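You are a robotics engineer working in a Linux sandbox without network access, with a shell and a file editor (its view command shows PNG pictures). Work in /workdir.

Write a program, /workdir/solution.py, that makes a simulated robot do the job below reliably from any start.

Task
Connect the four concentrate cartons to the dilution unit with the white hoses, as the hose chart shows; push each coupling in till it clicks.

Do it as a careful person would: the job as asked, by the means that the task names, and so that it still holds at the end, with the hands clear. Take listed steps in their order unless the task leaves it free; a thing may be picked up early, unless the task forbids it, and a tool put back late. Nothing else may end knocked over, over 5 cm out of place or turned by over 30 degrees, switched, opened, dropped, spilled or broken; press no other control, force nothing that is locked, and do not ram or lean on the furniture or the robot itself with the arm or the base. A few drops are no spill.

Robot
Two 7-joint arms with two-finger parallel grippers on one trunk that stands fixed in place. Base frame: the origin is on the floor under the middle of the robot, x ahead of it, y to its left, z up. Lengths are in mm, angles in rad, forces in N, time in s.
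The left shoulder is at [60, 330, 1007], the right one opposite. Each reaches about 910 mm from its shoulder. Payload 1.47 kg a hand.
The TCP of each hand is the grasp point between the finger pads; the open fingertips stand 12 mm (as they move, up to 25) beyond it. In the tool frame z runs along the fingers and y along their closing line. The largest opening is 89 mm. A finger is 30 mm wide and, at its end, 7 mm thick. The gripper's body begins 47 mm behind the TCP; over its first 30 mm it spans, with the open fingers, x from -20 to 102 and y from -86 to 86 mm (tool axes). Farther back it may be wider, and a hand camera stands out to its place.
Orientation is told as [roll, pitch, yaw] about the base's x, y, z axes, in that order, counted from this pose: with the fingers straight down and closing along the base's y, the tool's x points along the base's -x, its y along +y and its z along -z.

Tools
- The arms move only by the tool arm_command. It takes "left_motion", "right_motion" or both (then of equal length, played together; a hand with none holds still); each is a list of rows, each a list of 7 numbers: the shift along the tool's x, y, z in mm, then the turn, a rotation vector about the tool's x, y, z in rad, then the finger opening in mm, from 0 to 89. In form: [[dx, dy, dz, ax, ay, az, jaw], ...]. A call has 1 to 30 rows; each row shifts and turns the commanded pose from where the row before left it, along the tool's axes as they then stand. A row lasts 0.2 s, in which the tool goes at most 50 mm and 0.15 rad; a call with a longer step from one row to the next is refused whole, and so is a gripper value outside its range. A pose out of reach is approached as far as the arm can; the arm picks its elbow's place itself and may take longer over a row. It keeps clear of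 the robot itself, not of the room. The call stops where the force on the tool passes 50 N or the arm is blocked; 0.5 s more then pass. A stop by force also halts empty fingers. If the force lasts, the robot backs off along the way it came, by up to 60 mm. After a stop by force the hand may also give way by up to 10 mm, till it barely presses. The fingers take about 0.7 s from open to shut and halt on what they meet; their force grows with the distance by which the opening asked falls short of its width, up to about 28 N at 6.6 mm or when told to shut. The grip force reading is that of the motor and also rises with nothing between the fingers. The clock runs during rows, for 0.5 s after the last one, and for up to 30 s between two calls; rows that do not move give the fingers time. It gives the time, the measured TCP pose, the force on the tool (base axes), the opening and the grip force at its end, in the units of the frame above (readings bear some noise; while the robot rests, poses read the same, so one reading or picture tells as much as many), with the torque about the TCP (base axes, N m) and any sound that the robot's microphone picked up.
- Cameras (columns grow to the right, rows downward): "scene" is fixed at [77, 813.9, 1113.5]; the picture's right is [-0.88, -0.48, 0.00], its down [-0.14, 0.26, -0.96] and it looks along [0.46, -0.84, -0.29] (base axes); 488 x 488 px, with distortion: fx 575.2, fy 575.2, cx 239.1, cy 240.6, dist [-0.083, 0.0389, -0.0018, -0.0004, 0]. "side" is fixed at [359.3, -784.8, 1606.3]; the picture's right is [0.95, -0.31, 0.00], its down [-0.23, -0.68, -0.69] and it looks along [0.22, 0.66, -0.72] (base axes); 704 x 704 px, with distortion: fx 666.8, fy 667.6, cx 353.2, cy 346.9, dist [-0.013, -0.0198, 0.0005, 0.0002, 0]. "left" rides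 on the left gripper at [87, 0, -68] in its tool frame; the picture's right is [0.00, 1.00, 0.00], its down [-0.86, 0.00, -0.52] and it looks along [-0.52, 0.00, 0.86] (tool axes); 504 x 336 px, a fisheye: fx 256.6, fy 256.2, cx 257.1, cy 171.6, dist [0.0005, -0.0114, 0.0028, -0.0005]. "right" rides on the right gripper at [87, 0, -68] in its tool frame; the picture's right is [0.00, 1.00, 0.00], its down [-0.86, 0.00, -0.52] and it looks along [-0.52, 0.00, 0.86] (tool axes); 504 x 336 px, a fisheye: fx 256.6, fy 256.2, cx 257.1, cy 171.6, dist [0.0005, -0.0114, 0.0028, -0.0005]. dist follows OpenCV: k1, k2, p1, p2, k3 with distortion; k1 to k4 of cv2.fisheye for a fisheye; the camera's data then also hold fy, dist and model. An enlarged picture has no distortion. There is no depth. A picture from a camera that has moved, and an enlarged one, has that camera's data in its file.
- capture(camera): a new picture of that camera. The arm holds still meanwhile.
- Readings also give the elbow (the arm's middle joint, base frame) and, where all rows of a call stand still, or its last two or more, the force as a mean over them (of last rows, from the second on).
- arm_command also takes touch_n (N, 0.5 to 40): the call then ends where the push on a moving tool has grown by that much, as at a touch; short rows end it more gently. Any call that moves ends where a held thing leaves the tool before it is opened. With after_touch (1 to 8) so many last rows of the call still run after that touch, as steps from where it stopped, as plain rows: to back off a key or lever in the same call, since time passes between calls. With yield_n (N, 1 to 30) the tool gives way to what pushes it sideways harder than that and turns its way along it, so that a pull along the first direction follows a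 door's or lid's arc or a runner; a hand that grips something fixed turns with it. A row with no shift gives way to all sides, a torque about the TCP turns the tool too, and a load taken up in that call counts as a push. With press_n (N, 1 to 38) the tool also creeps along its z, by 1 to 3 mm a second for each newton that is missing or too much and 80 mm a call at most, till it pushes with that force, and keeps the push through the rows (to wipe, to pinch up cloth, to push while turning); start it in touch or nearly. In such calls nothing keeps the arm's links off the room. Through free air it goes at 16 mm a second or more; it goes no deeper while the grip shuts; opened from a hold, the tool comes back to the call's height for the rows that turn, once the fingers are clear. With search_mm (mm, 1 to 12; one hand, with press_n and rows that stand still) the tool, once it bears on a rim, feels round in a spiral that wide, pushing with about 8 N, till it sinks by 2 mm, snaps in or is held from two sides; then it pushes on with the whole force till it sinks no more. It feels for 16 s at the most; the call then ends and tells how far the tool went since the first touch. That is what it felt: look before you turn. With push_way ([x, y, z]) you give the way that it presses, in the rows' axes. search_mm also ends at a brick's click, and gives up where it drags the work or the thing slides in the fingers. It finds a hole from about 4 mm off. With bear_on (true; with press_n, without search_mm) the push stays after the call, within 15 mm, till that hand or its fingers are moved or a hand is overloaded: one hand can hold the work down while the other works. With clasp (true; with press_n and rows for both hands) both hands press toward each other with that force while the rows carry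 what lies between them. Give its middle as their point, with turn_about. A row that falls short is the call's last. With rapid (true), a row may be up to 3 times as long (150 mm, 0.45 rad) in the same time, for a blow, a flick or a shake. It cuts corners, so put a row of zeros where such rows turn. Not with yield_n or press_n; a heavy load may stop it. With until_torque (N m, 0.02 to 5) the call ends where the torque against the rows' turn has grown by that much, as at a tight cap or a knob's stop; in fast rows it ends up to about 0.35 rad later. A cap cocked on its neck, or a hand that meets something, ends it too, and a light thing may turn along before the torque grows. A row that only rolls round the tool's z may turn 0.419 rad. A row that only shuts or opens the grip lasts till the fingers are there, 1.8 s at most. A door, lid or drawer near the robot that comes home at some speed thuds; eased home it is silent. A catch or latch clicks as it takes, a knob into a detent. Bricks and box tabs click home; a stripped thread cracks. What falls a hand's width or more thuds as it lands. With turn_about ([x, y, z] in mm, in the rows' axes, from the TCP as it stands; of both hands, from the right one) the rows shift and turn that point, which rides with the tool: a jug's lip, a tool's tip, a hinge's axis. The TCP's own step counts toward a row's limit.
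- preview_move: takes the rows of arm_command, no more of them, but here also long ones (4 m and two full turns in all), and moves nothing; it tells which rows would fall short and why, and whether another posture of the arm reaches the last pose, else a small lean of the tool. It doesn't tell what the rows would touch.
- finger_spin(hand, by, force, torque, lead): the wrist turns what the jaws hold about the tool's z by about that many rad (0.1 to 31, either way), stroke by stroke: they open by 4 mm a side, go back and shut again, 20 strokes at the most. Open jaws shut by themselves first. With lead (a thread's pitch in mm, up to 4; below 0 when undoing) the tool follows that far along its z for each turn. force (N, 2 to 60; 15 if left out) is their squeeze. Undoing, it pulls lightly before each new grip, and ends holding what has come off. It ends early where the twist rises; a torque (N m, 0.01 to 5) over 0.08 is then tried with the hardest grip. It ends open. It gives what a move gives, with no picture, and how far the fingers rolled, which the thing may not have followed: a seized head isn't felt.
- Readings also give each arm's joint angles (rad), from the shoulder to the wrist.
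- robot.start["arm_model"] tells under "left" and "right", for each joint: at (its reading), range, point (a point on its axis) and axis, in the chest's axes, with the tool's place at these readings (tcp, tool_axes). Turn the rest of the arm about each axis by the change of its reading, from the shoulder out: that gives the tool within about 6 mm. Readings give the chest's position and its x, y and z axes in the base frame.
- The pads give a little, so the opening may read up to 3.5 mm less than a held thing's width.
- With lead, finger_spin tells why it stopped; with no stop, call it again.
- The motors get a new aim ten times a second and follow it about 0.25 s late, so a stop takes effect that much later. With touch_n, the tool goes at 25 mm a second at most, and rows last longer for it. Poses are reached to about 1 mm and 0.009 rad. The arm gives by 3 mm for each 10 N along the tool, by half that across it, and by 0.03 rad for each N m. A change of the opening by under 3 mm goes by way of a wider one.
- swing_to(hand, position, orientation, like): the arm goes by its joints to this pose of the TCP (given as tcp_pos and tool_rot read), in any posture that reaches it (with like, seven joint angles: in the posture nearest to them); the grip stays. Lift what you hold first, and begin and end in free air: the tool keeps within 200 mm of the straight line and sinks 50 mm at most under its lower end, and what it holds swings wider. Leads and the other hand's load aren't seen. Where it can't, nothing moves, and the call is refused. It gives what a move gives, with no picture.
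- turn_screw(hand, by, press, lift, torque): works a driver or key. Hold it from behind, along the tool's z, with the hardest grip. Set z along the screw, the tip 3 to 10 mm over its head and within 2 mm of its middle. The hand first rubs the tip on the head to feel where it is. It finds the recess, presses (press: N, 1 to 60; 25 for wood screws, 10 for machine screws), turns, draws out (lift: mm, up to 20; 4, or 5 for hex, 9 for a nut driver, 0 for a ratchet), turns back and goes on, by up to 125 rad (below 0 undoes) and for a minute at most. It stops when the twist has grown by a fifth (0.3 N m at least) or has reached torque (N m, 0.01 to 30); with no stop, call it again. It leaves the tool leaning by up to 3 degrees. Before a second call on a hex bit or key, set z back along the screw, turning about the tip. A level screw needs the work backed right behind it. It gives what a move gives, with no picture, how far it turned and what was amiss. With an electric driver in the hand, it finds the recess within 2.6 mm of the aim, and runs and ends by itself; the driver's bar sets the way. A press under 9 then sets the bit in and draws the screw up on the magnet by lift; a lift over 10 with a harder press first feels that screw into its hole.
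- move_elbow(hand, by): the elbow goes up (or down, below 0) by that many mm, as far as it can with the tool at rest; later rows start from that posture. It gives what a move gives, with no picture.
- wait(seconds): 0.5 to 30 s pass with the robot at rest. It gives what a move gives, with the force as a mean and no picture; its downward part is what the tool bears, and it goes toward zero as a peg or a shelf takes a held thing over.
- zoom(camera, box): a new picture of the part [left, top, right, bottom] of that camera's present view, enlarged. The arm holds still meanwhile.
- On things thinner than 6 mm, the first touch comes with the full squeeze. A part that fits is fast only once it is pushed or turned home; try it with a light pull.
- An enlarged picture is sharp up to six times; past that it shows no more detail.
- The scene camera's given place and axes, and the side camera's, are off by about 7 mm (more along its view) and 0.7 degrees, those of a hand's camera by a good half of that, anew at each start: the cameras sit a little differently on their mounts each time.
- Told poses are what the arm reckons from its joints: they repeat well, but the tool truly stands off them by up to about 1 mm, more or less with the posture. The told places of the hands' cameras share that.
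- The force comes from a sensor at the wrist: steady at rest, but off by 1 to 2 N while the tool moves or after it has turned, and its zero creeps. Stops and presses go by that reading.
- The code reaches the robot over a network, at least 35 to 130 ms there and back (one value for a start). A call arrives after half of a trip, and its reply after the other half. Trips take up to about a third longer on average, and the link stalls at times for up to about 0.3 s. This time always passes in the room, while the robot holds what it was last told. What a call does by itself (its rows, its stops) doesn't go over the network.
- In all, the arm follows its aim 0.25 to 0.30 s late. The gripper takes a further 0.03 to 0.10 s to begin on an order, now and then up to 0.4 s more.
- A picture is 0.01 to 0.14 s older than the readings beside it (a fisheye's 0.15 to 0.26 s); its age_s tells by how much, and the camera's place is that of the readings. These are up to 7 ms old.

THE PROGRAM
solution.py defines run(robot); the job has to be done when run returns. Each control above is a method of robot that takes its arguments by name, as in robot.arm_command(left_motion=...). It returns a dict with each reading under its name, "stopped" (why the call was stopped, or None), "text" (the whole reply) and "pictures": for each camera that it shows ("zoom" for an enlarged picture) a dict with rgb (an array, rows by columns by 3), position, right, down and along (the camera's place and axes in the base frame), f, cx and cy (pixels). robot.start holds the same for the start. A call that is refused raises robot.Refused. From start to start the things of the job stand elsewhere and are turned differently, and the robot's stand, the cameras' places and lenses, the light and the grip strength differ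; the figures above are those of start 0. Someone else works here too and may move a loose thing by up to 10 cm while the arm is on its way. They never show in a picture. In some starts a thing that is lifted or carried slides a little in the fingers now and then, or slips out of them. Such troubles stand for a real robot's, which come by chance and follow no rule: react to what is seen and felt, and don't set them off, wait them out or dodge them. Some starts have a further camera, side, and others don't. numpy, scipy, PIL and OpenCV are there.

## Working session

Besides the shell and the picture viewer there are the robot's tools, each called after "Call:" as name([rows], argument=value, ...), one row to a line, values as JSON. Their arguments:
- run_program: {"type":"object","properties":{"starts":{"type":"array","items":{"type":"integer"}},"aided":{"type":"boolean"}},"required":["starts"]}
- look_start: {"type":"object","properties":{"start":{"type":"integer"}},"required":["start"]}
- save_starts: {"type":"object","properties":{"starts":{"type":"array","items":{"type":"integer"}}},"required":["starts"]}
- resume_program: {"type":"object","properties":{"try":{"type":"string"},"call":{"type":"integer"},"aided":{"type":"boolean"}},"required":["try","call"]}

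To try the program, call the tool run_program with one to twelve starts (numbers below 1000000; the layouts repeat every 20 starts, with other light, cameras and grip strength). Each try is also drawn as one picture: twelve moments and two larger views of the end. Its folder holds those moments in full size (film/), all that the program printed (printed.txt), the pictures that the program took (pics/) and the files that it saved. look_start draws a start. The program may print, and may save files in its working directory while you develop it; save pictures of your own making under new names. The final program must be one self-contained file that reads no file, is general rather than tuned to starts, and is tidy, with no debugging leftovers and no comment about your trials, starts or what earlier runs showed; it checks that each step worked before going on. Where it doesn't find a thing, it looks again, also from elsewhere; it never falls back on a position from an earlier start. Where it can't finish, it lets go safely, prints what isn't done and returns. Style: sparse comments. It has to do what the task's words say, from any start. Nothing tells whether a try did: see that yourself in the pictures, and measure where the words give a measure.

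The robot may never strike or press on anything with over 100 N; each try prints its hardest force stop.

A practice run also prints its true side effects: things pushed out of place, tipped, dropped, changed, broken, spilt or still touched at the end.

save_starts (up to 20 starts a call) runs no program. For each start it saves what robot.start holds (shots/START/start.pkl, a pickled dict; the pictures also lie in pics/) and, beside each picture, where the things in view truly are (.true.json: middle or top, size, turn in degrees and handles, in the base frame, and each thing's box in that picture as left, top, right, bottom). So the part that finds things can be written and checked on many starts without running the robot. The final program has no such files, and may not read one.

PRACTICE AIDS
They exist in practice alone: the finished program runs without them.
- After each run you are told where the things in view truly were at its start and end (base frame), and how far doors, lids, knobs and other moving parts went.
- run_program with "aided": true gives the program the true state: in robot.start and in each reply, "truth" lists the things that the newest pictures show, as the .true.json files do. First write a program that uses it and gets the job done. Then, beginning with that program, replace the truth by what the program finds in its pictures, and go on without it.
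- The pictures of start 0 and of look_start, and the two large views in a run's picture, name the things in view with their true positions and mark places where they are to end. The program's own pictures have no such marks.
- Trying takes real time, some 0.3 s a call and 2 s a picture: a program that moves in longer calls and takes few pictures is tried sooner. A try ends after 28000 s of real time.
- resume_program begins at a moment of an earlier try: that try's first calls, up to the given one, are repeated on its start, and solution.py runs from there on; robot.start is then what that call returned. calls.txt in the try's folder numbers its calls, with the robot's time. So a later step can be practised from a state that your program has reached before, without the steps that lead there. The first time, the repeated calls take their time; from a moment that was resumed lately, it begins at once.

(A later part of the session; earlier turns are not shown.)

```bash
cd /workdir && cat mk.sh && ./mk.sh final && wc -l solution.py && python -m pyflakes solution.py; awk 'length>120' solution.py | wc -l; sed -n 1,420p solution.py
```

```text
#!/bin/bash
# mk.sh [final | state.pkl]
cd /workdir
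if [ "$1" = final ]; then cat src/*.py > solution.py; else cat src/*.py dbg.py > solution.py; fi
if [[ "$1" == *.pkl ]]; then echo "RESUME = '$(base64 -w0 $1)'" >> solution.py; fi
python -m py_compile solution.py && wc -l solution.py
1339 solution.py
1339 solution.py
0
"""Connects the four concentrate cartons to the dilution unit as the hose chart shows."""
import itertools
import re
from contextlib import suppress
from dataclasses import dataclass
from functools import cached_property

import cv2
import numpy as np
from scipy import ndimage
from scipy.optimize import least_squares
from scipy.signal import lfilter
from scipy.spatial import cKDTree
from scipy.spatial.transform import Rotation

HANDS = {"right": -1, "left": 1}
UP = np.array([0.0, 0.0, 1.0])

# Sizes of the parts in mm. Sockets are counted from left to right along the board.
SOCKETS = np.array([262.0, 166.0, 78.0, 26.0, -26.0, -78.0, -166.0, -262.0])
SOCKET_NAMES = ("carton 1", "carton 2", "inlet A", "inlet B", "inlet C", "inlet D", "carton 3", "carton 4")
CARTONS, INLETS = (0, 1, 6, 7), (2, 3, 4, 5)
SOCKET_HEIGHT, RING_RADIUS, HOLE_RADIUS = 55.0, 11.7, 3.9
BOARD_LIP, BOARD_HALF = 27.0, 310.0
# Places along a coupling's axis, from its middle.
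RELIEF_END, BODY_REAR, BODY_FRONT, STEM_TIP = -25.5, -15.5, 11.5, 25.5
BODY_RADIUS, RELIEF_RADIUS, LATCH_TOP = 7.5, 3.7, 8.0
HOSE_RADIUS, HOSE_LENGTH = 2.75, 380.0
FINGER_REACH, FINGER_HALF = 25.2, 14.5


class Trouble(Exception):
    """A step did not work out; the caller may look again and retry."""


def unit(v):
    return v / np.linalg.norm(v, axis=-1, keepdims=True)


def heading(yaw):
    return np.array([np.cos(yaw), np.sin(yaw), 0.0])


def leftward(yaw):
    return heading(yaw + np.pi / 2)


def wrap(angle):
    return (angle + np.pi) % (2 * np.pi) - np.pi


def rotation_of(rpy):
    return Rotation.from_euler("xyz", rpy).as_matrix() @ np.diag([-1.0, 1.0, -1.0])


def turn_between(axes, other):
    return Rotation.from_matrix(axes.T @ other).as_rotvec()


def leaning(yaw, lean):
    """Tool axes with the fingers down, their tips swung by `lean` toward `yaw`."""
    return rotation_of([0.0, -lean, yaw])


def ramp(value, zero, one):
    return np.clip((value - zero) / (one - zero), 0, 1)


def blur(image, sigma):
    return cv2.GaussianBlur(image, (0, 0), sigma)


def disc(radius):
    return cv2.getStructuringElement(cv2.MORPH_ELLIPSE, (2 * radius + 1,) * 2)


class View:
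    """A hand camera's picture; `mount` corrects the camera's told pose, `gain` its colour cast."""

    def __init__(self, picture, mount=np.zeros(6), gain=np.ones(3)):
        self.picture, self.gain = picture, gain
        told = unit(np.array([picture[k] for k in ("right", "down", "along")], float)).T
        self.position = np.asarray(picture["position"], float) + told @ mount[:3]
        self.axes = told @ Rotation.from_rotvec(mount[3:]).as_matrix()
        self.focal = np.array([picture["f"], picture.get("fy", picture["f"])])
        self.centre = np.array([picture["cx"], picture["cy"]])
        self.fisheye = picture["dist"] if picture.get("model") == "fisheye" else None
        self.size = np.array(np.shape(picture["rgb"])[1::-1])

    @cached_property
    def rgb(self):
        return (np.asarray(self.picture["rgb"]) * self.gain).astype(np.float32)

    @cached_property
    def pale(self):
        """Log brightness that is high only where the picture is whitish."""
        return np.log(blur(self.rgb, 0.6).min(axis=2) + 10)

    @cached_property
    def orange(self):
        """From 0 to 1, how far each pixel shows a coupling's colour, in shade or highlight."""
        red, green, blue = np.moveaxis(blur(self.rgb, 0.8), 2, 0)
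        blue = blue / np.sqrt(self.gain[2])
        hue = (green - blue) / np.maximum(red - blue, 1e-3)
        chroma = (red - green) * ramp(hue, 0.17, 0.26) * ramp(hue, 0.78, 0.68)
        nearby = np.maximum(cv2.dilate(chroma, disc(9)), 32)
        share = ramp(chroma * (1 + 1.5 * ramp(green, 150, 210)) / nearby, 0.25, 0.7)
        return np.where(red > 225, cv2.morphologyEx(share, cv2.MORPH_CLOSE, disc(7)), share)

    def read(self, layer, points):
        return ndimage.map_coordinates(layer, np.moveaxis(self.project(points), -1, 0)[::-1], order=1, mode="nearest")

    def stretch(self, angle):
        return np.polyval([*self.fisheye[::-1], 1.0], angle * angle)

    def project(self, points):
        local = (np.asarray(points, float) - self.position) @ self.axes
        if self.fisheye is None:
            scale = 1 / np.maximum(local[..., 2], 1e-3)
        else:
            radius = np.hypot(local[..., 0], local[..., 1]) + 1e-9
            angle = np.arctan2(radius, local[..., 2])
            scale = angle * self.stretch(np.minimum(angle, 1.3)) / radius
        return local[..., :2] * scale[..., None] * self.focal + self.centre

    def rays(self, pixels):
        flat = (np.asarray(pixels, float) - self.centre) / self.focal
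        if self.fisheye is not None:
            angle = bent = np.linalg.norm(flat, axis=-1, keepdims=True) + 1e-9
            for _ in range(5):
                angle = bent / self.stretch(angle)
            flat = flat * np.tan(angle) / bent
        return unit(flat @ self.axes[:, :2].T + self.axes[:, 2])

    def on_plane(self, pixels, point, normal=UP):
        rays = self.rays(pixels)
        return self.position + rays * ((point - self.position) @ normal / (rays @ normal))[..., None]

    def sees(self, points, margin=2):
        pixels = self.project(points)
        return np.all((pixels > margin) & (pixels < self.size - 1 - margin), axis=-1)

    def sample(self, grid):
        """Colours at a rows x columns x 3 array of places; black outside the picture."""
        pixels = np.clip(self.project(grid), -9, 9999).astype(np.float32)
        return cv2.remap(self.rgb, pixels[..., 0], pixels[..., 1], cv2.INTER_LINEAR)


# ---------------------------------------------------------------- board and chart

@dataclass
class Board:
    """The sockets' face: its middle at table height and the way that couplings go in."""
    foot: np.ndarray
    yaw: float

    @property
    def inward(self):
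        return heading(self.yaw)

    @property
    def table(self):
        return self.foot[2]

    def place(self, out, left, height):
        out, left, height = (np.asarray(v, float)[..., None] for v in (out, left, height))
        return self.foot - out * self.inward + left * leftward(self.yaw) + height * UP

    def local(self, points):
        return (points - self.foot) @ np.array([-self.inward, leftward(self.yaw), UP]).T

    def socket(self, index):
        return self.place(0, SOCKETS[index], SOCKET_HEIGHT)


def ring_candidates(view):
    """Pixels that are dark, with a bright ring round them and dark again outside."""
    pale = np.log(blur(view.rgb.min(axis=2).astype(np.float32), 0.5) + 12)
    best = np.zeros_like(pale)
    size = pale.shape[::-1]

    def around(radius, squash):
        return np.array([cv2.warpAffine(pale, np.float32([[1, 0, radius * np.cos(a)],
                                                          [0, 1, radius * squash * np.sin(a)]]), size)
                         for a in np.arange(12) * np.pi / 6])

    for radius, squash in itertools.product((2.8, 3.5, 4.5, 6.0, 8.0), (0.65, 0.9)):
        ring = around(radius, squash).min(axis=0)
        outside = np.sort(around(2.1 * radius, squash), axis=0)[-3]
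        best = np.maximum(best, ring - np.maximum(pale, outside))
    rows, cols = np.nonzero((best == cv2.dilate(best, disc(5))) & (best > 0.12))
    order = np.argsort(-best[rows, cols])[:20]
    return np.stack([cols[order], rows[order]], axis=1).astype(float)


def find_board(view):
    """Matches the level row of sockets to the rings in a picture; None if it isn't there."""
    pixels = ring_candidates(view)
    rays = view.rays(pixels)
    slopes = [ray / -ray[2] for ray in rays if ray[2] < -0.15]
    best, best_score = None, 4.5
    for a, b in itertools.permutations(slopes, 2):
        yaw = np.arctan2(b[0] - a[0], a[1] - b[1])
        if abs(yaw) > 0.8:
            continue
        for i, j in itertools.combinations(range(8), 2):
            drop = (SOCKETS[i] - SOCKETS[j]) / np.linalg.norm(a - b)
            if j - i < 4 or not 60 < drop < 650:
                continue
            board = Board(view.position + drop * a - SOCKETS[i] * leftward(yaw) - SOCKET_HEIGHT * UP, yaw)
            misses = cKDTree(pixels).query(view.project(board.socket(slice(None))))[0]
            score = np.exp(-(misses / 3.5) ** 2).sum()
            if score > best_score:
                best, best_score = board, score
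    return best


def spot_rings(view, board, slack, likeness):
    """The pixel of each free socket that shows within `slack` mm of where it is expected."""
    step = 0.5
    span = np.arange(-15, 15.1, step)
    radius = np.hypot(*np.meshgrid(span, span))
    pattern = blur(((radius > HOLE_RADIUS) & (radius < RING_RADIUS)).astype(np.float32), 1.2)
    across, upward = np.meshgrid(*[np.arange(-15 - slack, 15.1 + slack, step)] * 2)
    found = {}
    for index, left in enumerate(SOCKETS):
        sight = unit(board.socket(index) - view.position)
        if not view.sees(board.socket(index), 12) or sight @ board.inward < 0.45:
            continue
        patch = view.sample(board.place(0, left + across, SOCKET_HEIGHT + upward)).min(axis=2)
        match = cv2.matchTemplate(patch, pattern, cv2.TM_CCOEFF_NORMED)
        row, col = np.unravel_index(match.argmax(), match.shape)
        if match.max() < likeness or min(row, col) < 1 or max(row, col) > len(match) - 2:
            continue
        shift = [step * (at + 0.5 * (a - c) / (a - 2 * b + c)) - slack for at, (a, b, c) in
                 ((col, match[row, col - 1:col + 2]), (row, match[row - 1:row + 2, col]))]
        found[index] = view.project(board.place(0, left + shift[0], SOCKET_HEIGHT + shift[1]))
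    return found


def fit_mount(sightings, board, trust):
    """Fits a camera's mount to (picture, rings) pairs; `trust` holds the board's x, y, z and yaw."""
    spread = np.array([4.0, 4.0, 6.0, 0.008, 0.008, 0.008])

    def misses(x):
        guess = Board(x[6:9], x[9])
        parts = [(View(picture, x[:6]).project(guess.socket(list(rings))) - list(rings.values())).ravel()
                 for picture, rings in sightings if rings]
        return np.concatenate(parts + [np.r_[0.4 / spread, trust] * (x - first)])

    first = np.r_[np.zeros(6), board.foot, board.yaw]
    fit = least_squares(misses, first, loss="soft_l1", f_scale=0.5, x_scale=np.r_[spread, 4, 4, 4, 0.01])
    return fit.x[:6], Board(fit.x[6:9], fit.x[9]), np.sqrt(np.mean(fit.fun ** 2))


def white_gain(view, board, rings):
    """Channel gains that make the inlets' white rings grey."""
    turn = np.linspace(0, 2 * np.pi, 24)
    circle = 8 * (np.cos(turn)[:, None] * leftward(board.yaw) + np.sin(turn)[:, None] * UP)
    middles = view.on_plane(list(rings.values()), board.foot, board.inward)
    white = np.median(view.sample(middles[:, None] + circle), axis=(0, 1))
    return white[0] / white


def hue_and_saturation(rgb):
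    hsv = cv2.cvtColor(rgb.astype(np.float32), cv2.COLOR_RGB2HSV)
    return np.radians(hsv[..., 0]), hsv[..., 1] * hsv[..., 2] / (hsv[..., 2] + 12)


def read_chart(view, board):
    """(carton, inlet) pairs: the chart's coloured tabs stand in a row over the inlets' letters."""
    across, height = np.meshgrid(np.arange(-25, 26, 2.0), np.arange(70, 140, 2.0))
    colours = [np.median(view.sample(board.place(0, SOCKETS[i] + across, height)), axis=(0, 1)) for i in CARTONS]
    carton_hues = hue_and_saturation(np.array([colours]))[0][0]
    across, height = np.meshgrid(np.arange(450, -450, -1.5), np.arange(165, 420, 1.5))
    hue, saturation = hue_and_saturation(view.sample(board.place(-90, across, height)))
    offs = np.abs(wrap(hue[..., None] - carton_hues))
    blobs = []
    for k in range(4):
        mask = (saturation > 0.4) & (offs.argmin(axis=2) == k) & (offs[..., k] < 0.45)
        mask = cv2.morphologyEx(mask.astype(np.uint8), cv2.MORPH_CLOSE, disc(4))
        _, _, stats, middles = cv2.connectedComponentsWithStats(mask)
        largest = 1 + np.argsort(-stats[1:, 4])[:5]
        blobs.append([np.r_[middles[i], stats[i, 2]] for i in largest if stats[i, 4] > 80])
    best, least = None, 0.35
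    for tabs in map(np.array, itertools.product(*blobs)):
        order = np.argsort(tabs[:, 0])
        gaps = np.diff(tabs[order, :2], axis=0)
        pitch = gaps[:, 0].mean() + 1e-6
        uneven = max(np.abs(gaps - gaps.mean(axis=0)).max(), np.abs(tabs[:, 2] - 0.92 * pitch).max()) / pitch
        if uneven < least:
            best, least = [(CARTONS[k], inlet) for k, inlet in zip(order, INLETS)], uneven
    return best


# ---------------------------------------------------------------- couplings and hoses

@dataclass(eq=False)
class Coupling:
    """A loose coupling as seen from `eye`; `leg` runs from its relief along the hose to the middle of the bend."""
    middle: np.ndarray
    yaw: float
    score: float
    eye: np.ndarray
    leg: np.ndarray = None
    mate: "Coupling" = None
    is_right: bool = None

    def along(self, distance):
        return self.middle + np.asarray(distance, float)[..., None] * heading(self.yaw)


def coupling_scores(view, middles, yaws):
    """How well a level coupling at each pose explains the picture, from 0 to about 1."""
    axes = np.stack([np.cos(yaws), np.sin(yaws), np.zeros_like(yaws)], axis=-1)
    sight = unit(middles - view.position)
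    sideways = unit(np.cross(axes, sight))
    cosine = np.sum(axes * sight, axis=-1, keepdims=True)
    slant = cosine / np.sqrt(1 - cosine ** 2)

    def read(layer, along, across):
        along = np.broadcast_to(along, (len(middles), np.shape(along)[-1]))
        points = (middles[:, None, None] + along[:, :, None, None] * axes[:, None, None]
                  + np.array(across, float)[:, None] * sideways[:, None, None])
        return view.read(layer, points).mean(axis=(1, 2))

    # Seen at a slant, the rim of a round part covers what lies beyond it.
    front = BODY_FRONT + 5.7 * np.abs(slant)
    rear = BODY_REAR + np.where(slant > 0, 5.0, 7.0) * slant
    joint = RELIEF_END + np.where(slant > 0, 2.6, 3.7) * slant
    flank, stub = np.arange(-12.0, 4, 3), np.arange(-41.0, -30, 2.5)
    body = read(view.orange, np.arange(-10.0, 10, 3), [-4.5, 0, 4.5])
    sides = read(view.orange, flank, [-6.2, 6.2]) - read(view.orange, flank, [-8.8, 8.8])
    ends = (read(view.orange, front - [0.6, 1.8], [-4, 4]) - read(view.orange, front + [0.6, 1.8], [-4, 4])
            + read(view.orange, rear + [0.6, 1.8], [0]) - read(view.orange, rear - [0.6, 1.8], [0]))
    relief = read(view.pale, joint - [0.7, 2, 4], [-1, 1]) - read(view.pale, joint + [0.7, 2, 4], [-2, 0, 2])
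    hose = read(view.pale, stub, [-1.2, 1.2]) - read(view.pale, stub, [-4.5, 4.5])
    return body * (0.2 + 0.2 * sides + 0.1 * ends + 0.25 * np.tanh(relief) + 0.15 * np.tanh(1.5 * hose))


def settle_coupling(view, middle, yaw):
    offsets = np.array(list(itertools.product(range(-2, 3), repeat=3)), float)
    for size in (0.8, 0.3):
        middles, yaws = middle + size * offsets * [1, 1, 0], yaw + 0.05 * size * offsets[:, 2]
        scores = coupling_scores(view, middles, yaws)
        middle, yaw = middles[scores.argmax()], yaws[scores.argmax()]
    weights = np.exp((scores - scores.max()) / 0.004)
    return Coupling(np.average(middles, 0, weights), wrap(np.average(yaws, 0, weights)), scores.max(), view.position)


def level_grid(low, high, z, step):
    x, y = np.meshgrid(np.arange(low[0], high[0], step), np.arange(low[1], high[1], step), indexing="ij")
    return np.stack([x, y, np.full_like(x, z)], axis=-1)


def orange_places(view, board, low, high):
    """Places between the corners `low` and `high` where a small orange thing lies on the table."""
    grid = level_grid(low, high, board.table + BODY_RADIUS, 1.5)
    core = ndimage.binary_erosion((view.read(view.orange, grid) > 0.3) & view.sees(grid), iterations=2)
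    local = board.local(grid)
    points = grid[core & ((local[..., 0] > 4) | (np.abs(local[..., 1]) > BOARD_HALF))]
    labels, count = ndimage.label(view.orange > 0.3)
    blob = ndimage.map_coordinates(labels, view.project(points).T[::-1], order=0)
    return points[np.bincount(blob, minlength=count + 1)[blob] < 900]


def find_couplings(view, board, low, high):
    points = orange_places(view, board, low, high)
    if not len(points):
        return []
    turns = np.arange(48) * np.pi / 24
    scores = np.array([coupling_scores(view, points, np.full(len(points), yaw)) for yaw in turns])
    yaws, scores = turns[scores.argmax(axis=0)], scores.max(axis=0)
    found = []
    while scores.max() > 0.45:
        best = scores.argmax()
        coupling = settle_coupling(view, points[best], yaws[best])
        scores[best] = 0
        scores[cKDTree(coupling.along(np.arange(-14, 13, 2))).query(points)[0] < 10] = 0
        if coupling.score > 0.55:
            found.append(coupling)
    return found


def hose_evidence(view, board, low, high):
    """A function that tells, from 0 to 1, how much places on the table look like a hose's middle."""
    pale = view.read(view.pale, level_grid(low, high, board.table + 4, 1.0))
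    thin = ramp(cv2.morphologyEx(pale, cv2.MORPH_TOPHAT, disc(7)), 0.05, 0.5)

    def evidence(points, directions):
        normal = np.stack([-np.sin(directions), np.cos(directions)], axis=-1)

        def at(layer, offset):
            return ndimage.map_coordinates(layer, (points + offset * normal - low[:2]).T, order=1, mode="nearest")

        middle = at(pale, 0)
        ridge = middle - np.maximum(np.minimum(at(pale, 2.6), at(pale, 4)), np.minimum(at(pale, -2.6), at(pale, -4)))
        groove = np.minimum(at(pale, 5), at(pale, -5)) - 0.5 * (at(pale, 1.5) + at(pale, -1.5))
        lit = ramp(middle, 4.0, 4.4)
        return 0.5 * at(thin, 0) + 0.5 * np.tanh(np.maximum(ridge, 0) / 0.15) + 0.3 * lit * ramp(groove, 0.02, 0.15)

    return evidence


def follow_leg(coupling, evidence, taken=np.zeros((0, 2)), step=5.0):
    """Beam search along half a hose; returns the best paths, their last directions and scores."""
    count = int(round(HOSE_LENGTH / 2 / step))
    turns = np.linspace(-0.5, 0.5, 15)
    paths = coupling.along([RELIEF_END])[None, :, :2]
    directions, scores = np.array([coupling.yaw + np.pi]), np.zeros(1)
    for i in range(count):
        usual, spread = (0.2, 0.45) if i >= count - 7 else (0.0, 0.25)
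        parents = np.repeat(np.arange(len(paths)), len(turns))
        turn = np.tile(turns, len(paths))
        directions = directions[parents] + turn
        stride = step * np.stack([np.cos(directions), np.sin(directions)], axis=-1)
        ends = paths[parents, -1] + stride
        share = np.where(cKDTree(taken).query(ends)[0] < 3.7, 0.15, 0.5)
        scores = (scores[parents] - ((np.abs(turn) - usual) / spread) ** 2
                  + share * (evidence(ends, directions) + evidence(ends - stride / 2, directions)))
python3.13: No module named pyflakes
```

```bash
cd /workdir && sed -n 420,880p solution.py
```

```text
                  + share * (evidence(ends, directions) + evidence(ends - stride / 2, directions)))
        order = np.argsort(-scores)
        cells = np.round(np.c_[ends / 1.5, directions / 0.12][order]).astype(np.int64) @ [1, 4096, 4096 ** 2]
        keep = order[np.sort(np.unique(cells, return_index=True)[1])[:600]]
        paths = np.concatenate([paths[parents[keep]], ends[keep, None]], axis=1)
        directions, scores = directions[keep], scores[keep]
    return paths, directions, scores / count


def follow_legs(couplings, evidence):
    """Of two legs that run along one strand, the one with the better other way has to take that."""
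    beams = [follow_leg(coupling, evidence) for coupling in couplings]
    for pair in itertools.combinations(range(len(beams)), 2):
        paths = [beams[i][0][0] for i in pair]
        if np.sum(cKDTree(paths[0]).query(paths[1])[0] < 3) > 7:
            detours = {i: follow_leg(couplings[i], evidence, taken[:-6]) for i, taken in zip(pair, paths[::-1])}
            loser = max(pair, key=lambda i: detours[i][2][0] - beams[i][2][0])
            beams[loser] = detours[loser]
    return beams


def best_pairing(free, worth):
    """The disjoint pairs among the indices `free` with the largest total worth."""
    if len(free) < 2:
        return 0.0, []
    options = [best_pairing(free[1:], worth)]
    for other in free[1:]:
        if (free[0], other) in worth:
            total, pairs = best_pairing([i for i in free[1:] if i != other], worth)
            options.append((total + worth[free[0], other], pairs + [(free[0], other)]))
    return max(options, key=lambda option: option[0])


def trace_hoses(view, board, couplings, low, high):
    """Gives each coupling its leg and, where two legs meet in a bend, its mate and its side of that bend."""
    beams = follow_legs(couplings, hose_evidence(view, board, low - 60, high + 60))
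    worth, choice = {}, {}
    for i, j in itertools.combinations(range(len(couplings)), 2):
        (paths_a, ways_a, scores_a), (paths_b, ways_b, scores_b) = beams[i], beams[j]
        gap = np.linalg.norm(paths_a[:, None, -1] - paths_b[None, :, -1], axis=-1)
        kink = np.abs(wrap(ways_a[:, None] - ways_b + np.pi))
        joined = (scores_a[:, None] + scores_b) / 2 - 0.013 * ((gap / 5) ** 2 + (kink / 0.5) ** 2)
        if joined.max() > 0.45:
            worth[i, j], choice[i, j] = joined.max(), np.unravel_index(joined.argmax(), joined.shape)
    picks = {}
    for i, j in best_pairing(list(range(len(couplings))), worth)[1]:
        couplings[i].mate, couplings[j].mate = couplings[j], couplings[i]
        picks[i], picks[j] = choice[i, j]
    for i, coupling in enumerate(couplings):
        path = beams[i][0][picks.get(i, 0)]
        coupling.leg = np.c_[path, np.full(len(path), board.table + HOSE_RADIUS)]
    for coupling in couplings:
        if coupling.mate:
            own, other = coupling.leg[-10] - coupling.leg[-1], coupling.mate.leg[-10] - coupling.leg[-1]
            coupling.is_right = bool(np.cross(own, other)[2] > 0)


def held_pitch(view, middle, yaw):
    """How far the nose of a held coupling has tipped up, judged from how long the coupling looks."""
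    along = np.arange(-50, 70, 0.5)
    grid = middle + along[:, None, None] * heading(yaw) + np.arange(-14, 15)[:, None] * leftward(yaw)
    column = 7 + np.convolve(np.sum(view.read(view.orange, grid) > 0.4, axis=0), np.ones(15), "valid").argmax()
    line, strip = grid[:, column], grid[:, column - 1:column + 2]
    runs, count = ndimage.label((view.read(view.orange, strip).mean(axis=1) > 0.4) & (along > 5))
    if not count:
        return 0.0
    front = np.flatnonzero(runs == np.bincount(runs)[1:].argmax() + 1)[-1]
    red = np.log(view.sample(strip)[..., 0].mean(axis=1) + 10)
    darkening = sum(size * ndimage.gaussian_filter1d(red, size, order=1) for size in (2, 6))
    rays = unit(line[[np.argmin(darkening * (np.abs(along + 28) < 12)), front]] - view.position)
    pitches = np.linspace(-0.5, 0.8, 131)[:, None]
    axes = np.cos(pitches) * heading(yaw) + np.sin(pitches) * UP
    normals = np.cross(axes, leftward(yaw))
    ranges = (normals @ (middle - view.position)[:, None] + [RELIEF_RADIUS, LATCH_TOP]) / (normals @ rays.T)
    lengths = np.diff(ranges * (axes @ rays.T))
    return float(pitches[np.abs(lengths - (BODY_FRONT - RELIEF_END)).argmin(), 0])


# ---------------------------------------------------------------- grasps

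LEAN = 0.2
PAD_REACH = FINGER_REACH - 3
BODY_SETBACKS, RELIEF_SETBACK = (8.0, 13.0), 32.0
FINGER_THICKNESS = 8.0
STIFF_OUT = 46.0  # A plugged hose does not give way this near to its socket.
# Corners of the nearly shut gripper in the tool frame.
HULL = np.array([[x, side * y, z] for side in (-1, 1) for x, y, z in
                 ((-15, 22, 25), (15, 22, 25), (-20, 62, -47), (102, 62, -47), (-60, 18, -85), (-60, 18, -125))])


@dataclass(eq=False)
class Grasp:
    """A hold `setback` mm behind a coupling's middle, with `gaps` to the right and left pad.

    Under a plugged hose, the fingers come down off by `sidestep` and then brush that hose aside.
    """
    coupling: Coupling
    setback: float
    point: np.ndarray
    yaw: float
    width: float
    gaps: np.ndarray
    sidestep: np.ndarray = None

    @property
    def on_body(self):
        return self.setback in BODY_SETBACKS

    @property
    def opening(self):
        return self.width + np.maximum(self.gaps, 0).sum()

    def pose(self, point, yaw, floor):
        """The tool's pose with the pads round `point` and the fingertips at height `floor`."""
        lean = LEAN * self.on_body
        position = point - PAD_REACH * np.sin(lean) * heading(yaw)
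        position[2] = floor + fingertip_drop(lean)
        return position, leaning(yaw, lean)

    @property
    def between_pads(self):
        right, left = np.maximum(self.gaps, 0)
        return self.point + (left - right) / 2 * leftward(self.yaw)

    def approach(self, floor, aside=True):
        return self.pose(self.between_pads + aside * self.sidestep, self.yaw, floor)


def fingertip_drop(lean):
    return FINGER_REACH * np.cos(lean) + FINGER_HALF * np.sin(lean)


def clears_board(board, pose):
    """Whether the gripper stays in front of the board and of what stands in line with it."""
    out, left, height = board.local(pose[0] + HULL @ pose[1].T).T
    limit = np.where(np.abs(left) > BOARD_HALF, 20, np.where(height < 15, BOARD_LIP + 1, 6))
    return bool(np.all(out > limit))


def outline(coupling):
    """Rows of x, y and radius of discs that cover a coupling and its leg."""
    along = np.arange(-24.0, 25, 3)
    radii = np.where(along < BODY_REAR, 4.0, np.where(along < BODY_FRONT + 1, BODY_RADIUS, 2.5))
    return np.r_[np.c_[coupling.along(along)[:, :2], radii],
                 np.c_[coupling.leg[:, :2], np.full(len(coupling.leg), HOSE_RADIUS)]]


def plugged_outline(board, index, bend):
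    """Discs that cover a hose on its way from a socket toward its bend, which lies at `bend` along the board."""
    out = np.arange(0.0, 135, 4)
    left = SOCKETS[index] + (bend - SOCKETS[index]) * np.interp(out, (40, 65, 100, 150), (0, 0.04, 0.24, 0.6))
    return np.c_[board.place(out, left, 0)[:, :2], np.where(out < STIFF_OUT, 6.5, 4.0)]


def finger_gaps(point, yaw, radius, discs):
    """Gaps that put each finger midway between the part and whatever lies beside it."""
    along, across = ((discs[:, :2] - point[:2]) @ np.array([heading(yaw), leftward(yaw)])[:, :2].T).T
    room = np.abs(across) - discs[:, 2] - radius - FINGER_THICKNESS
    beside = np.abs(along) < FINGER_HALF + 4
    return np.array([room[beside & (side * across >= 0)].min(initial=13.0) / 2 for side in (-1, 1)])


def sidestep_for(grasp, overhead, board):
    """The least shift along the board that takes the open fingers out from under the discs."""
    for size in sorted(range(-32, 33, 2), key=abs):
        shift = size * leftward(board.yaw)
        if finger_gaps(grasp.between_pads + shift, grasp.yaw, grasp.opening / 2, overhead).min() > 1:
            return shift
    return None


def grasps_of(coupling, discs, overhead, board):
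    """The ways to hold a coupling, or the hose behind it, among the things that the discs cover."""
    # The closing fingers can turn a coupling a little, which keeps a steeply turned hand off the board.
    turn = wrap(coupling.yaw - board.yaw)
    skews = {0.0, np.clip(np.clip(turn, -0.55, 0.55) - turn, -0.35, 0.35)}
    holds = [(setback, coupling.along(-setback), coupling.yaw + skew, BODY_RADIUS + 3.5 * abs(skew))
             for skew in skews for setback in BODY_SETBACKS]
    holds.append((RELIEF_SETBACK, coupling.along(-RELIEF_SETBACK), coupling.yaw, RELIEF_RADIUS))
    for i in range(4, 32, 2):
        chord = coupling.leg[i - 3] - coupling.leg[i + 3]
        holds.append((5 * i - RELIEF_END, coupling.leg[i - 3:i + 4].mean(axis=0),
                      np.arctan2(chord[1], chord[0]), HOSE_RADIUS))
    grasps = [Grasp(coupling, setback, point, yaw, 2 * radius, finger_gaps(point, yaw, radius, discs))
              for setback, point, yaw, radius in holds]
    for grasp in grasps:
        grasp.sidestep = sidestep_for(grasp, overhead, board)
    return [grasp for grasp in grasps
            if grasp.sidestep is not None and clears_board(board, grasp.approach(board.table))]


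# ---------------------------------------------------------------- moving and looking

OPEN = 89.0
SHOULDER = np.array([60.0, 330.0, 1007.0])
ARM_LENGTH, WRIST_OFFSET, HAND_LENGTH = 632.0, 76.0, 247.0


def wrist_room(hand, inward, poses):
    """The least angle between a wrist and its stop, which lies where the hand points along the arm."""
    x, y, z = np.array([position - HAND_LENGTH * axes[:, 2] - SHOULDER * [1, HANDS[hand], 1]
                        for position, axes in poses]).T
    if np.hypot(np.hypot(x, y) - WRIST_OFFSET, z).max() > ARM_LENGTH:
        return -np.inf
    yaws = np.array([np.arctan2(-axes[0, 1], axes[1, 1]) for _, axes in poses])
    return min((yaws - np.arctan2(y, x)) * HANDS[hand] * (-1 if inward else 1))


class Arms:
    """Moves one hand at a time through (position, axes) poses, while the other one is parked."""

    def __init__(self, robot):
        self.robot = robot
        self.state = robot.wait(seconds=0.5)
        self.hand = "left"
        self.jaw = OPEN
        self.mount = {hand: np.zeros(6) for hand in HANDS}
        self.gain = {hand: np.ones(3) for hand in HANDS}
        self.heard = set()

    @property
    def position(self):
        return np.array(self.state[self.hand + "_tcp_pos"], float)

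    @property
    def axes(self):
        return rotation_of(self.state[self.hand + "_tool_rot"])

    @property
    def joints(self):
        return [float(angle) for angle in self.state[self.hand + "_joint angles"]]

    @property
    def inward(self):
        """Whether the wrist is on that side of its stop from which it turns toward the other arm."""
        return self.joints[6] > 0

    @property
    def width(self):
        return float(self.state[self.hand + "_width"])

    @property
    def holding(self):
        return self.jaw == 0 and self.width > 1.5

    def steps(self, poses, pace, turn_pace=0.14, ease=1):
        """Tool-frame steps through the poses; changes of speed are spread over `ease` steps."""
        path = [(self.position, self.axes)]
        for goal, goal_axes in poses:
            position, axes = path[-1]
            turn = turn_between(axes, goal_axes)
            count = int(max(np.linalg.norm(goal - position) / pace, np.linalg.norm(turn) / turn_pace)) + 1
            path += [(position + share * (goal - position), axes @ Rotation.from_rotvec(share * turn).as_matrix())
                     for share in np.arange(1, count + 1) / count]
        positions, frames = zip(*(path + path[-1:] * (ease - 1)))
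        shifts = lfilter(np.ones(ease), ease, np.diff(positions, axis=0), axis=0)
        return [np.r_[a.T @ shift, turn_between(a, b)] for shift, a, b in zip(shifts, frames, frames[1:])]

    def motion(self, steps):
        return {self.hand + "_motion": [[*map(float, step), float(self.jaw)] for step in steps]}

    def reaches(self, poses):
        try:
            reply = self.robot.preview_move(**self.motion(self.steps(poses, 400.0, 1.0)))
        except self.robot.Refused:
            return False
        return "fall short" not in reply["text"]

    def command(self, steps, **options):
        for first in range(0, len(steps), 30):
            self.state = self.robot.arm_command(**self.motion(steps[first:first + 30]), **options)
            self.heard.update(re.findall("[a-z]+", str(self.state.get("heard", ""))))
            if self.state["stopped"] or "out of reach" in self.state["text"]:
                break
        return self.state["stopped"]

    def move(self, *poses, pace=45.0, ease=1, jaw=None, within=8.0, **options):
        """Goes through the poses at `pace` mm a row and comes to rest at the last."""
        self.jaw = self.jaw if jaw is None else jaw
        for _ in range(3):
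            points = np.array([self.position] + [position for position, _ in poses])
            stopped = self.command(self.steps(poses, pace, ease=ease) + [np.zeros(6)], **options)
            if stopped:
                raise Trouble(stopped)
            gaps = np.linalg.norm(points - self.position, axis=1)
            twist = np.linalg.norm(turn_between(self.axes, poses[-1][1]))
            if gaps[-1] < within and twist < 0.03 + within / 500:
                return
            poses = poses[np.argmin(gaps[:-1] + gaps[1:] - np.linalg.norm(np.diff(points, axis=0), axis=1)):]
        if gaps[-1] > 8 or twist > 0.06:
            raise Trouble(f"the {self.hand} hand fell short of its goal")

    def lift(self, height, **options):
        self.move((self.position + height * UP, self.axes), pace=20, **options)

    def feel(self, shift, force, pace=4.0):
        """Goes straight by `shift`; True if the hand met something on the way."""
        steps = self.steps([(self.position + shift, self.axes)], pace)
        return bool(self.command(steps, touch_n=force))

    def press(self, way, force, **options):
        self.command([np.zeros(6)] * 6, press_n=force, push_way=(way @ self.axes).tolist(), **options)

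    def grip(self, jaw):
        self.jaw = jaw
        self.command([np.zeros(6)])

    def swing(self, position, orientation, like):
        with suppress(self.robot.Refused):
            self.state = self.robot.swing_to(hand=self.hand, position=position.tolist(),
                                             orientation=list(orientation), like=like)

    def straighten(self):
        """In free air, swings the elbow back from wherever a joint's limit has pushed it."""
        first, second, third, fourth, _, sixth, seventh = self.joints
        if abs(third) > 0.35:
            self.swing(self.position, self.state[self.hand + "_tool_rot"],
                       [wrap(first + third), float(second * np.cos(third)), 0.0, fourth, 0.0, sixth, seventh])

    def park(self, inward=False):
        side = HANDS[self.hand]
        position, yaws = np.array([340.0, side * 470, 1100.0]), {False: side * 0.68, True: side * 0.24}
        self.move((position, leaning(yaws[self.inward], 0)))
        if self.inward != inward or abs(self.joints[2]) > 0.35:
            self.swing(position, [0.0, 0.0, yaws[inward]], [-0.46, -0.6, 0.0, 2.2, 0.0, 1.55, 2.9 if inward else -2.9])

    def use(self, hand, inward=False):
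        if hand != self.hand:
            self.park()
            self.hand = hand
        if inward != self.inward:
            self.park(inward)

    def get_ready(self, poses):
        """Takes a hand, and a side of its wrist's stop, that can go through the poses; False if none can."""
        for hand in HANDS:
            rooms = [wrist_room(hand, inward, poses) for inward in (False, True)]
            if max(rooms) > -0.65:
                self.use(hand, bool(rooms[0] < min(-0.35, rooms[1])))
                if self.reaches(poses):
                    return True
        return False

    def view(self, picture):
        return View(picture, self.mount[self.hand], self.gain[self.hand])

    def look(self):
        """A picture taken once the arm has settled, for pictures are older than their poses."""
        self.state = self.robot.wait(seconds=0.8)
        return self.view(self.robot.capture(camera=self.hand)["pictures"][self.hand])

    def zoom(self, whole, points):
        """An enlarged picture of that part of the present view `whole` which holds the points."""
        pixels = np.clip(whole.project(points), 0, whole.size)
        box = [int(v) for v in (*pixels.min(axis=0), *pixels.max(axis=0))]
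        return self.view(self.robot.zoom(camera=self.hand, box=box)["pictures"]["zoom"])


# ---------------------------------------------------------------- the job

CLICKS = {"snap", "click"}
WAIT_OUT, WAIT_ASIDE = 85.0, 48.0
DRAG_LIFT, FREE_LIFT, HOVER = 14.0, 355.0, 75.0
# Where the camera hand stands for a survey: out from the board, to the side, over the table.
HIGH_STANDS = ((205, 0, 420), (150, -70, 380), (230, 70, 380))
LOW_STANDS = ((170, 140, 260), (170, -140, 260), (130, 0, 200))


def corners(middle, half):
    return middle + half * np.array([[-1, -1, 0], [-1, 1, 0], [1, -1, 0], [1, 1, 0]])


def touches(coupling, other):
    """Whether the hose of `coupling` meets the coupling `other` or its leg."""
    hose = np.concatenate([outline(end)[:, :2] for end in (coupling, coupling.mate) if end])
    return cKDTree(hose).query(outline(other)[:, :2])[0].min() < 5


class Job:
    """Lays one hose after the other before its left socket, then plugs in its two ends."""

    def __init__(self, robot):
        self.arms = Arms(robot)
        self.mishaps = (Trouble, robot.Refused)
        self.board = None
        self.pairs = []
        self.clicked, self.plugged = set(), set()
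        self.focus = self.stuck = None
        self.others = []
        self.tried = []
        self.failures = self.clearings = 0

    def left_of(self, *couplings):
        return np.mean([self.board.local(coupling.middle)[1] for coupling in couplings if coupling])

    # Getting the bearings

    def search_board(self):
        self.arms.use("right")
        for y, yaw, lean in ((-230, 0, 0.5), (-230, 0, 0.2), (0, 0.3, 0.5), (-400, -0.4, 0.5), (50, 0.8, 0.4)):
            self.arms.move((np.array([360.0, y, 1080.0]), leaning(yaw, lean)), jaw=OPEN)
            self.board = find_board(self.arms.look())
            if self.board:
                return
        raise Trouble("the sockets are nowhere to be seen")

    def look_from(self, out, left, height, yaw, lean):
        pose = self.board.place(out, left, height), leaning(self.board.yaw + yaw, lean)
        self.arms.move(pose, jaw=OPEN, within=np.inf)
        if height > 300:
            self.arms.straighten()
        return self.arms.look()

    def calibrate(self, left, yaw, trust):
        """Finds the working hand's camera mount and colour cast from views of the sockets."""
        arms = self.arms
        views = [self.look_from(out, left + aside - 35 * self.failures, height, yaw + turn, lean)
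                 for out, aside, height, turn, lean in ((130, 70, 140, -0.5, 0.4), (85, 0, 130, 0, 0.2),
                                                        (130, -70, 140, 0.5, 0.4), (210, 0, 320, 0, 0.65))]
        for likeness in (0.85, 0.78, 0.7):
            sightings = [(view.picture, spot_rings(view, self.board, 22, likeness)) for view in views]
            if sum(len(rings) >= 3 for _, rings in sightings) >= 3:
                break
        else:
            raise Trouble("too few sockets show to measure the board")
        arms.mount[arms.hand], board, error = fit_mount(sightings, self.board, trust)
        if error > 1.5:
            raise Trouble("the views of the board disagree")
        picture, rings = max(sightings[:3], key=lambda sighting: len(sighting[1]))
        arms.gain[arms.hand] = white_gain(View(picture, arms.mount[arms.hand]), board, rings)
        return board

    def touch_table(self):
        arms, board = self.arms, self.board
        arms.move((board.place(110, 60, FINGER_REACH + 25), leaning(board.yaw - 0.3, 0)), jaw=20)
        if not arms.feel(-50 * UP, 3, pace=3):
            raise Trouble("the table is not where it seems")
        board.foot[2] = arms.position[2] - FINGER_REACH
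        self.rise()

    def get_bearings(self):
        self.search_board()
        self.touch_table()
        self.board = self.calibrate(60, -0.2, [0, 0, 3, 0])
        for stand in ((210, 0, 320, 0, 0.7), (160, 60, 290, -0.1, 0.8), (200, -60, 380, 0, 0.6)):
            chart = read_chart(self.look_from(*stand), self.board)
            if chart:
                break
        else:
            raise Trouble("the hose chart cannot be read")
        self.pairs = sorted((tuple(sorted(pair)) for pair in chart), reverse=True)
        self.arms.use("left")
        self.calibrate(250, -0.35, [0.5, 0.5, 0.5, 200])

    # Finding hoses and holds

    def stands(self):
        """After each failure the first look is from elsewhere, which shifts glare and shadows."""
        return HIGH_STANDS[self.failures % len(HIGH_STANDS)], *LOW_STANDS

    def survey(self, left, stand):
```

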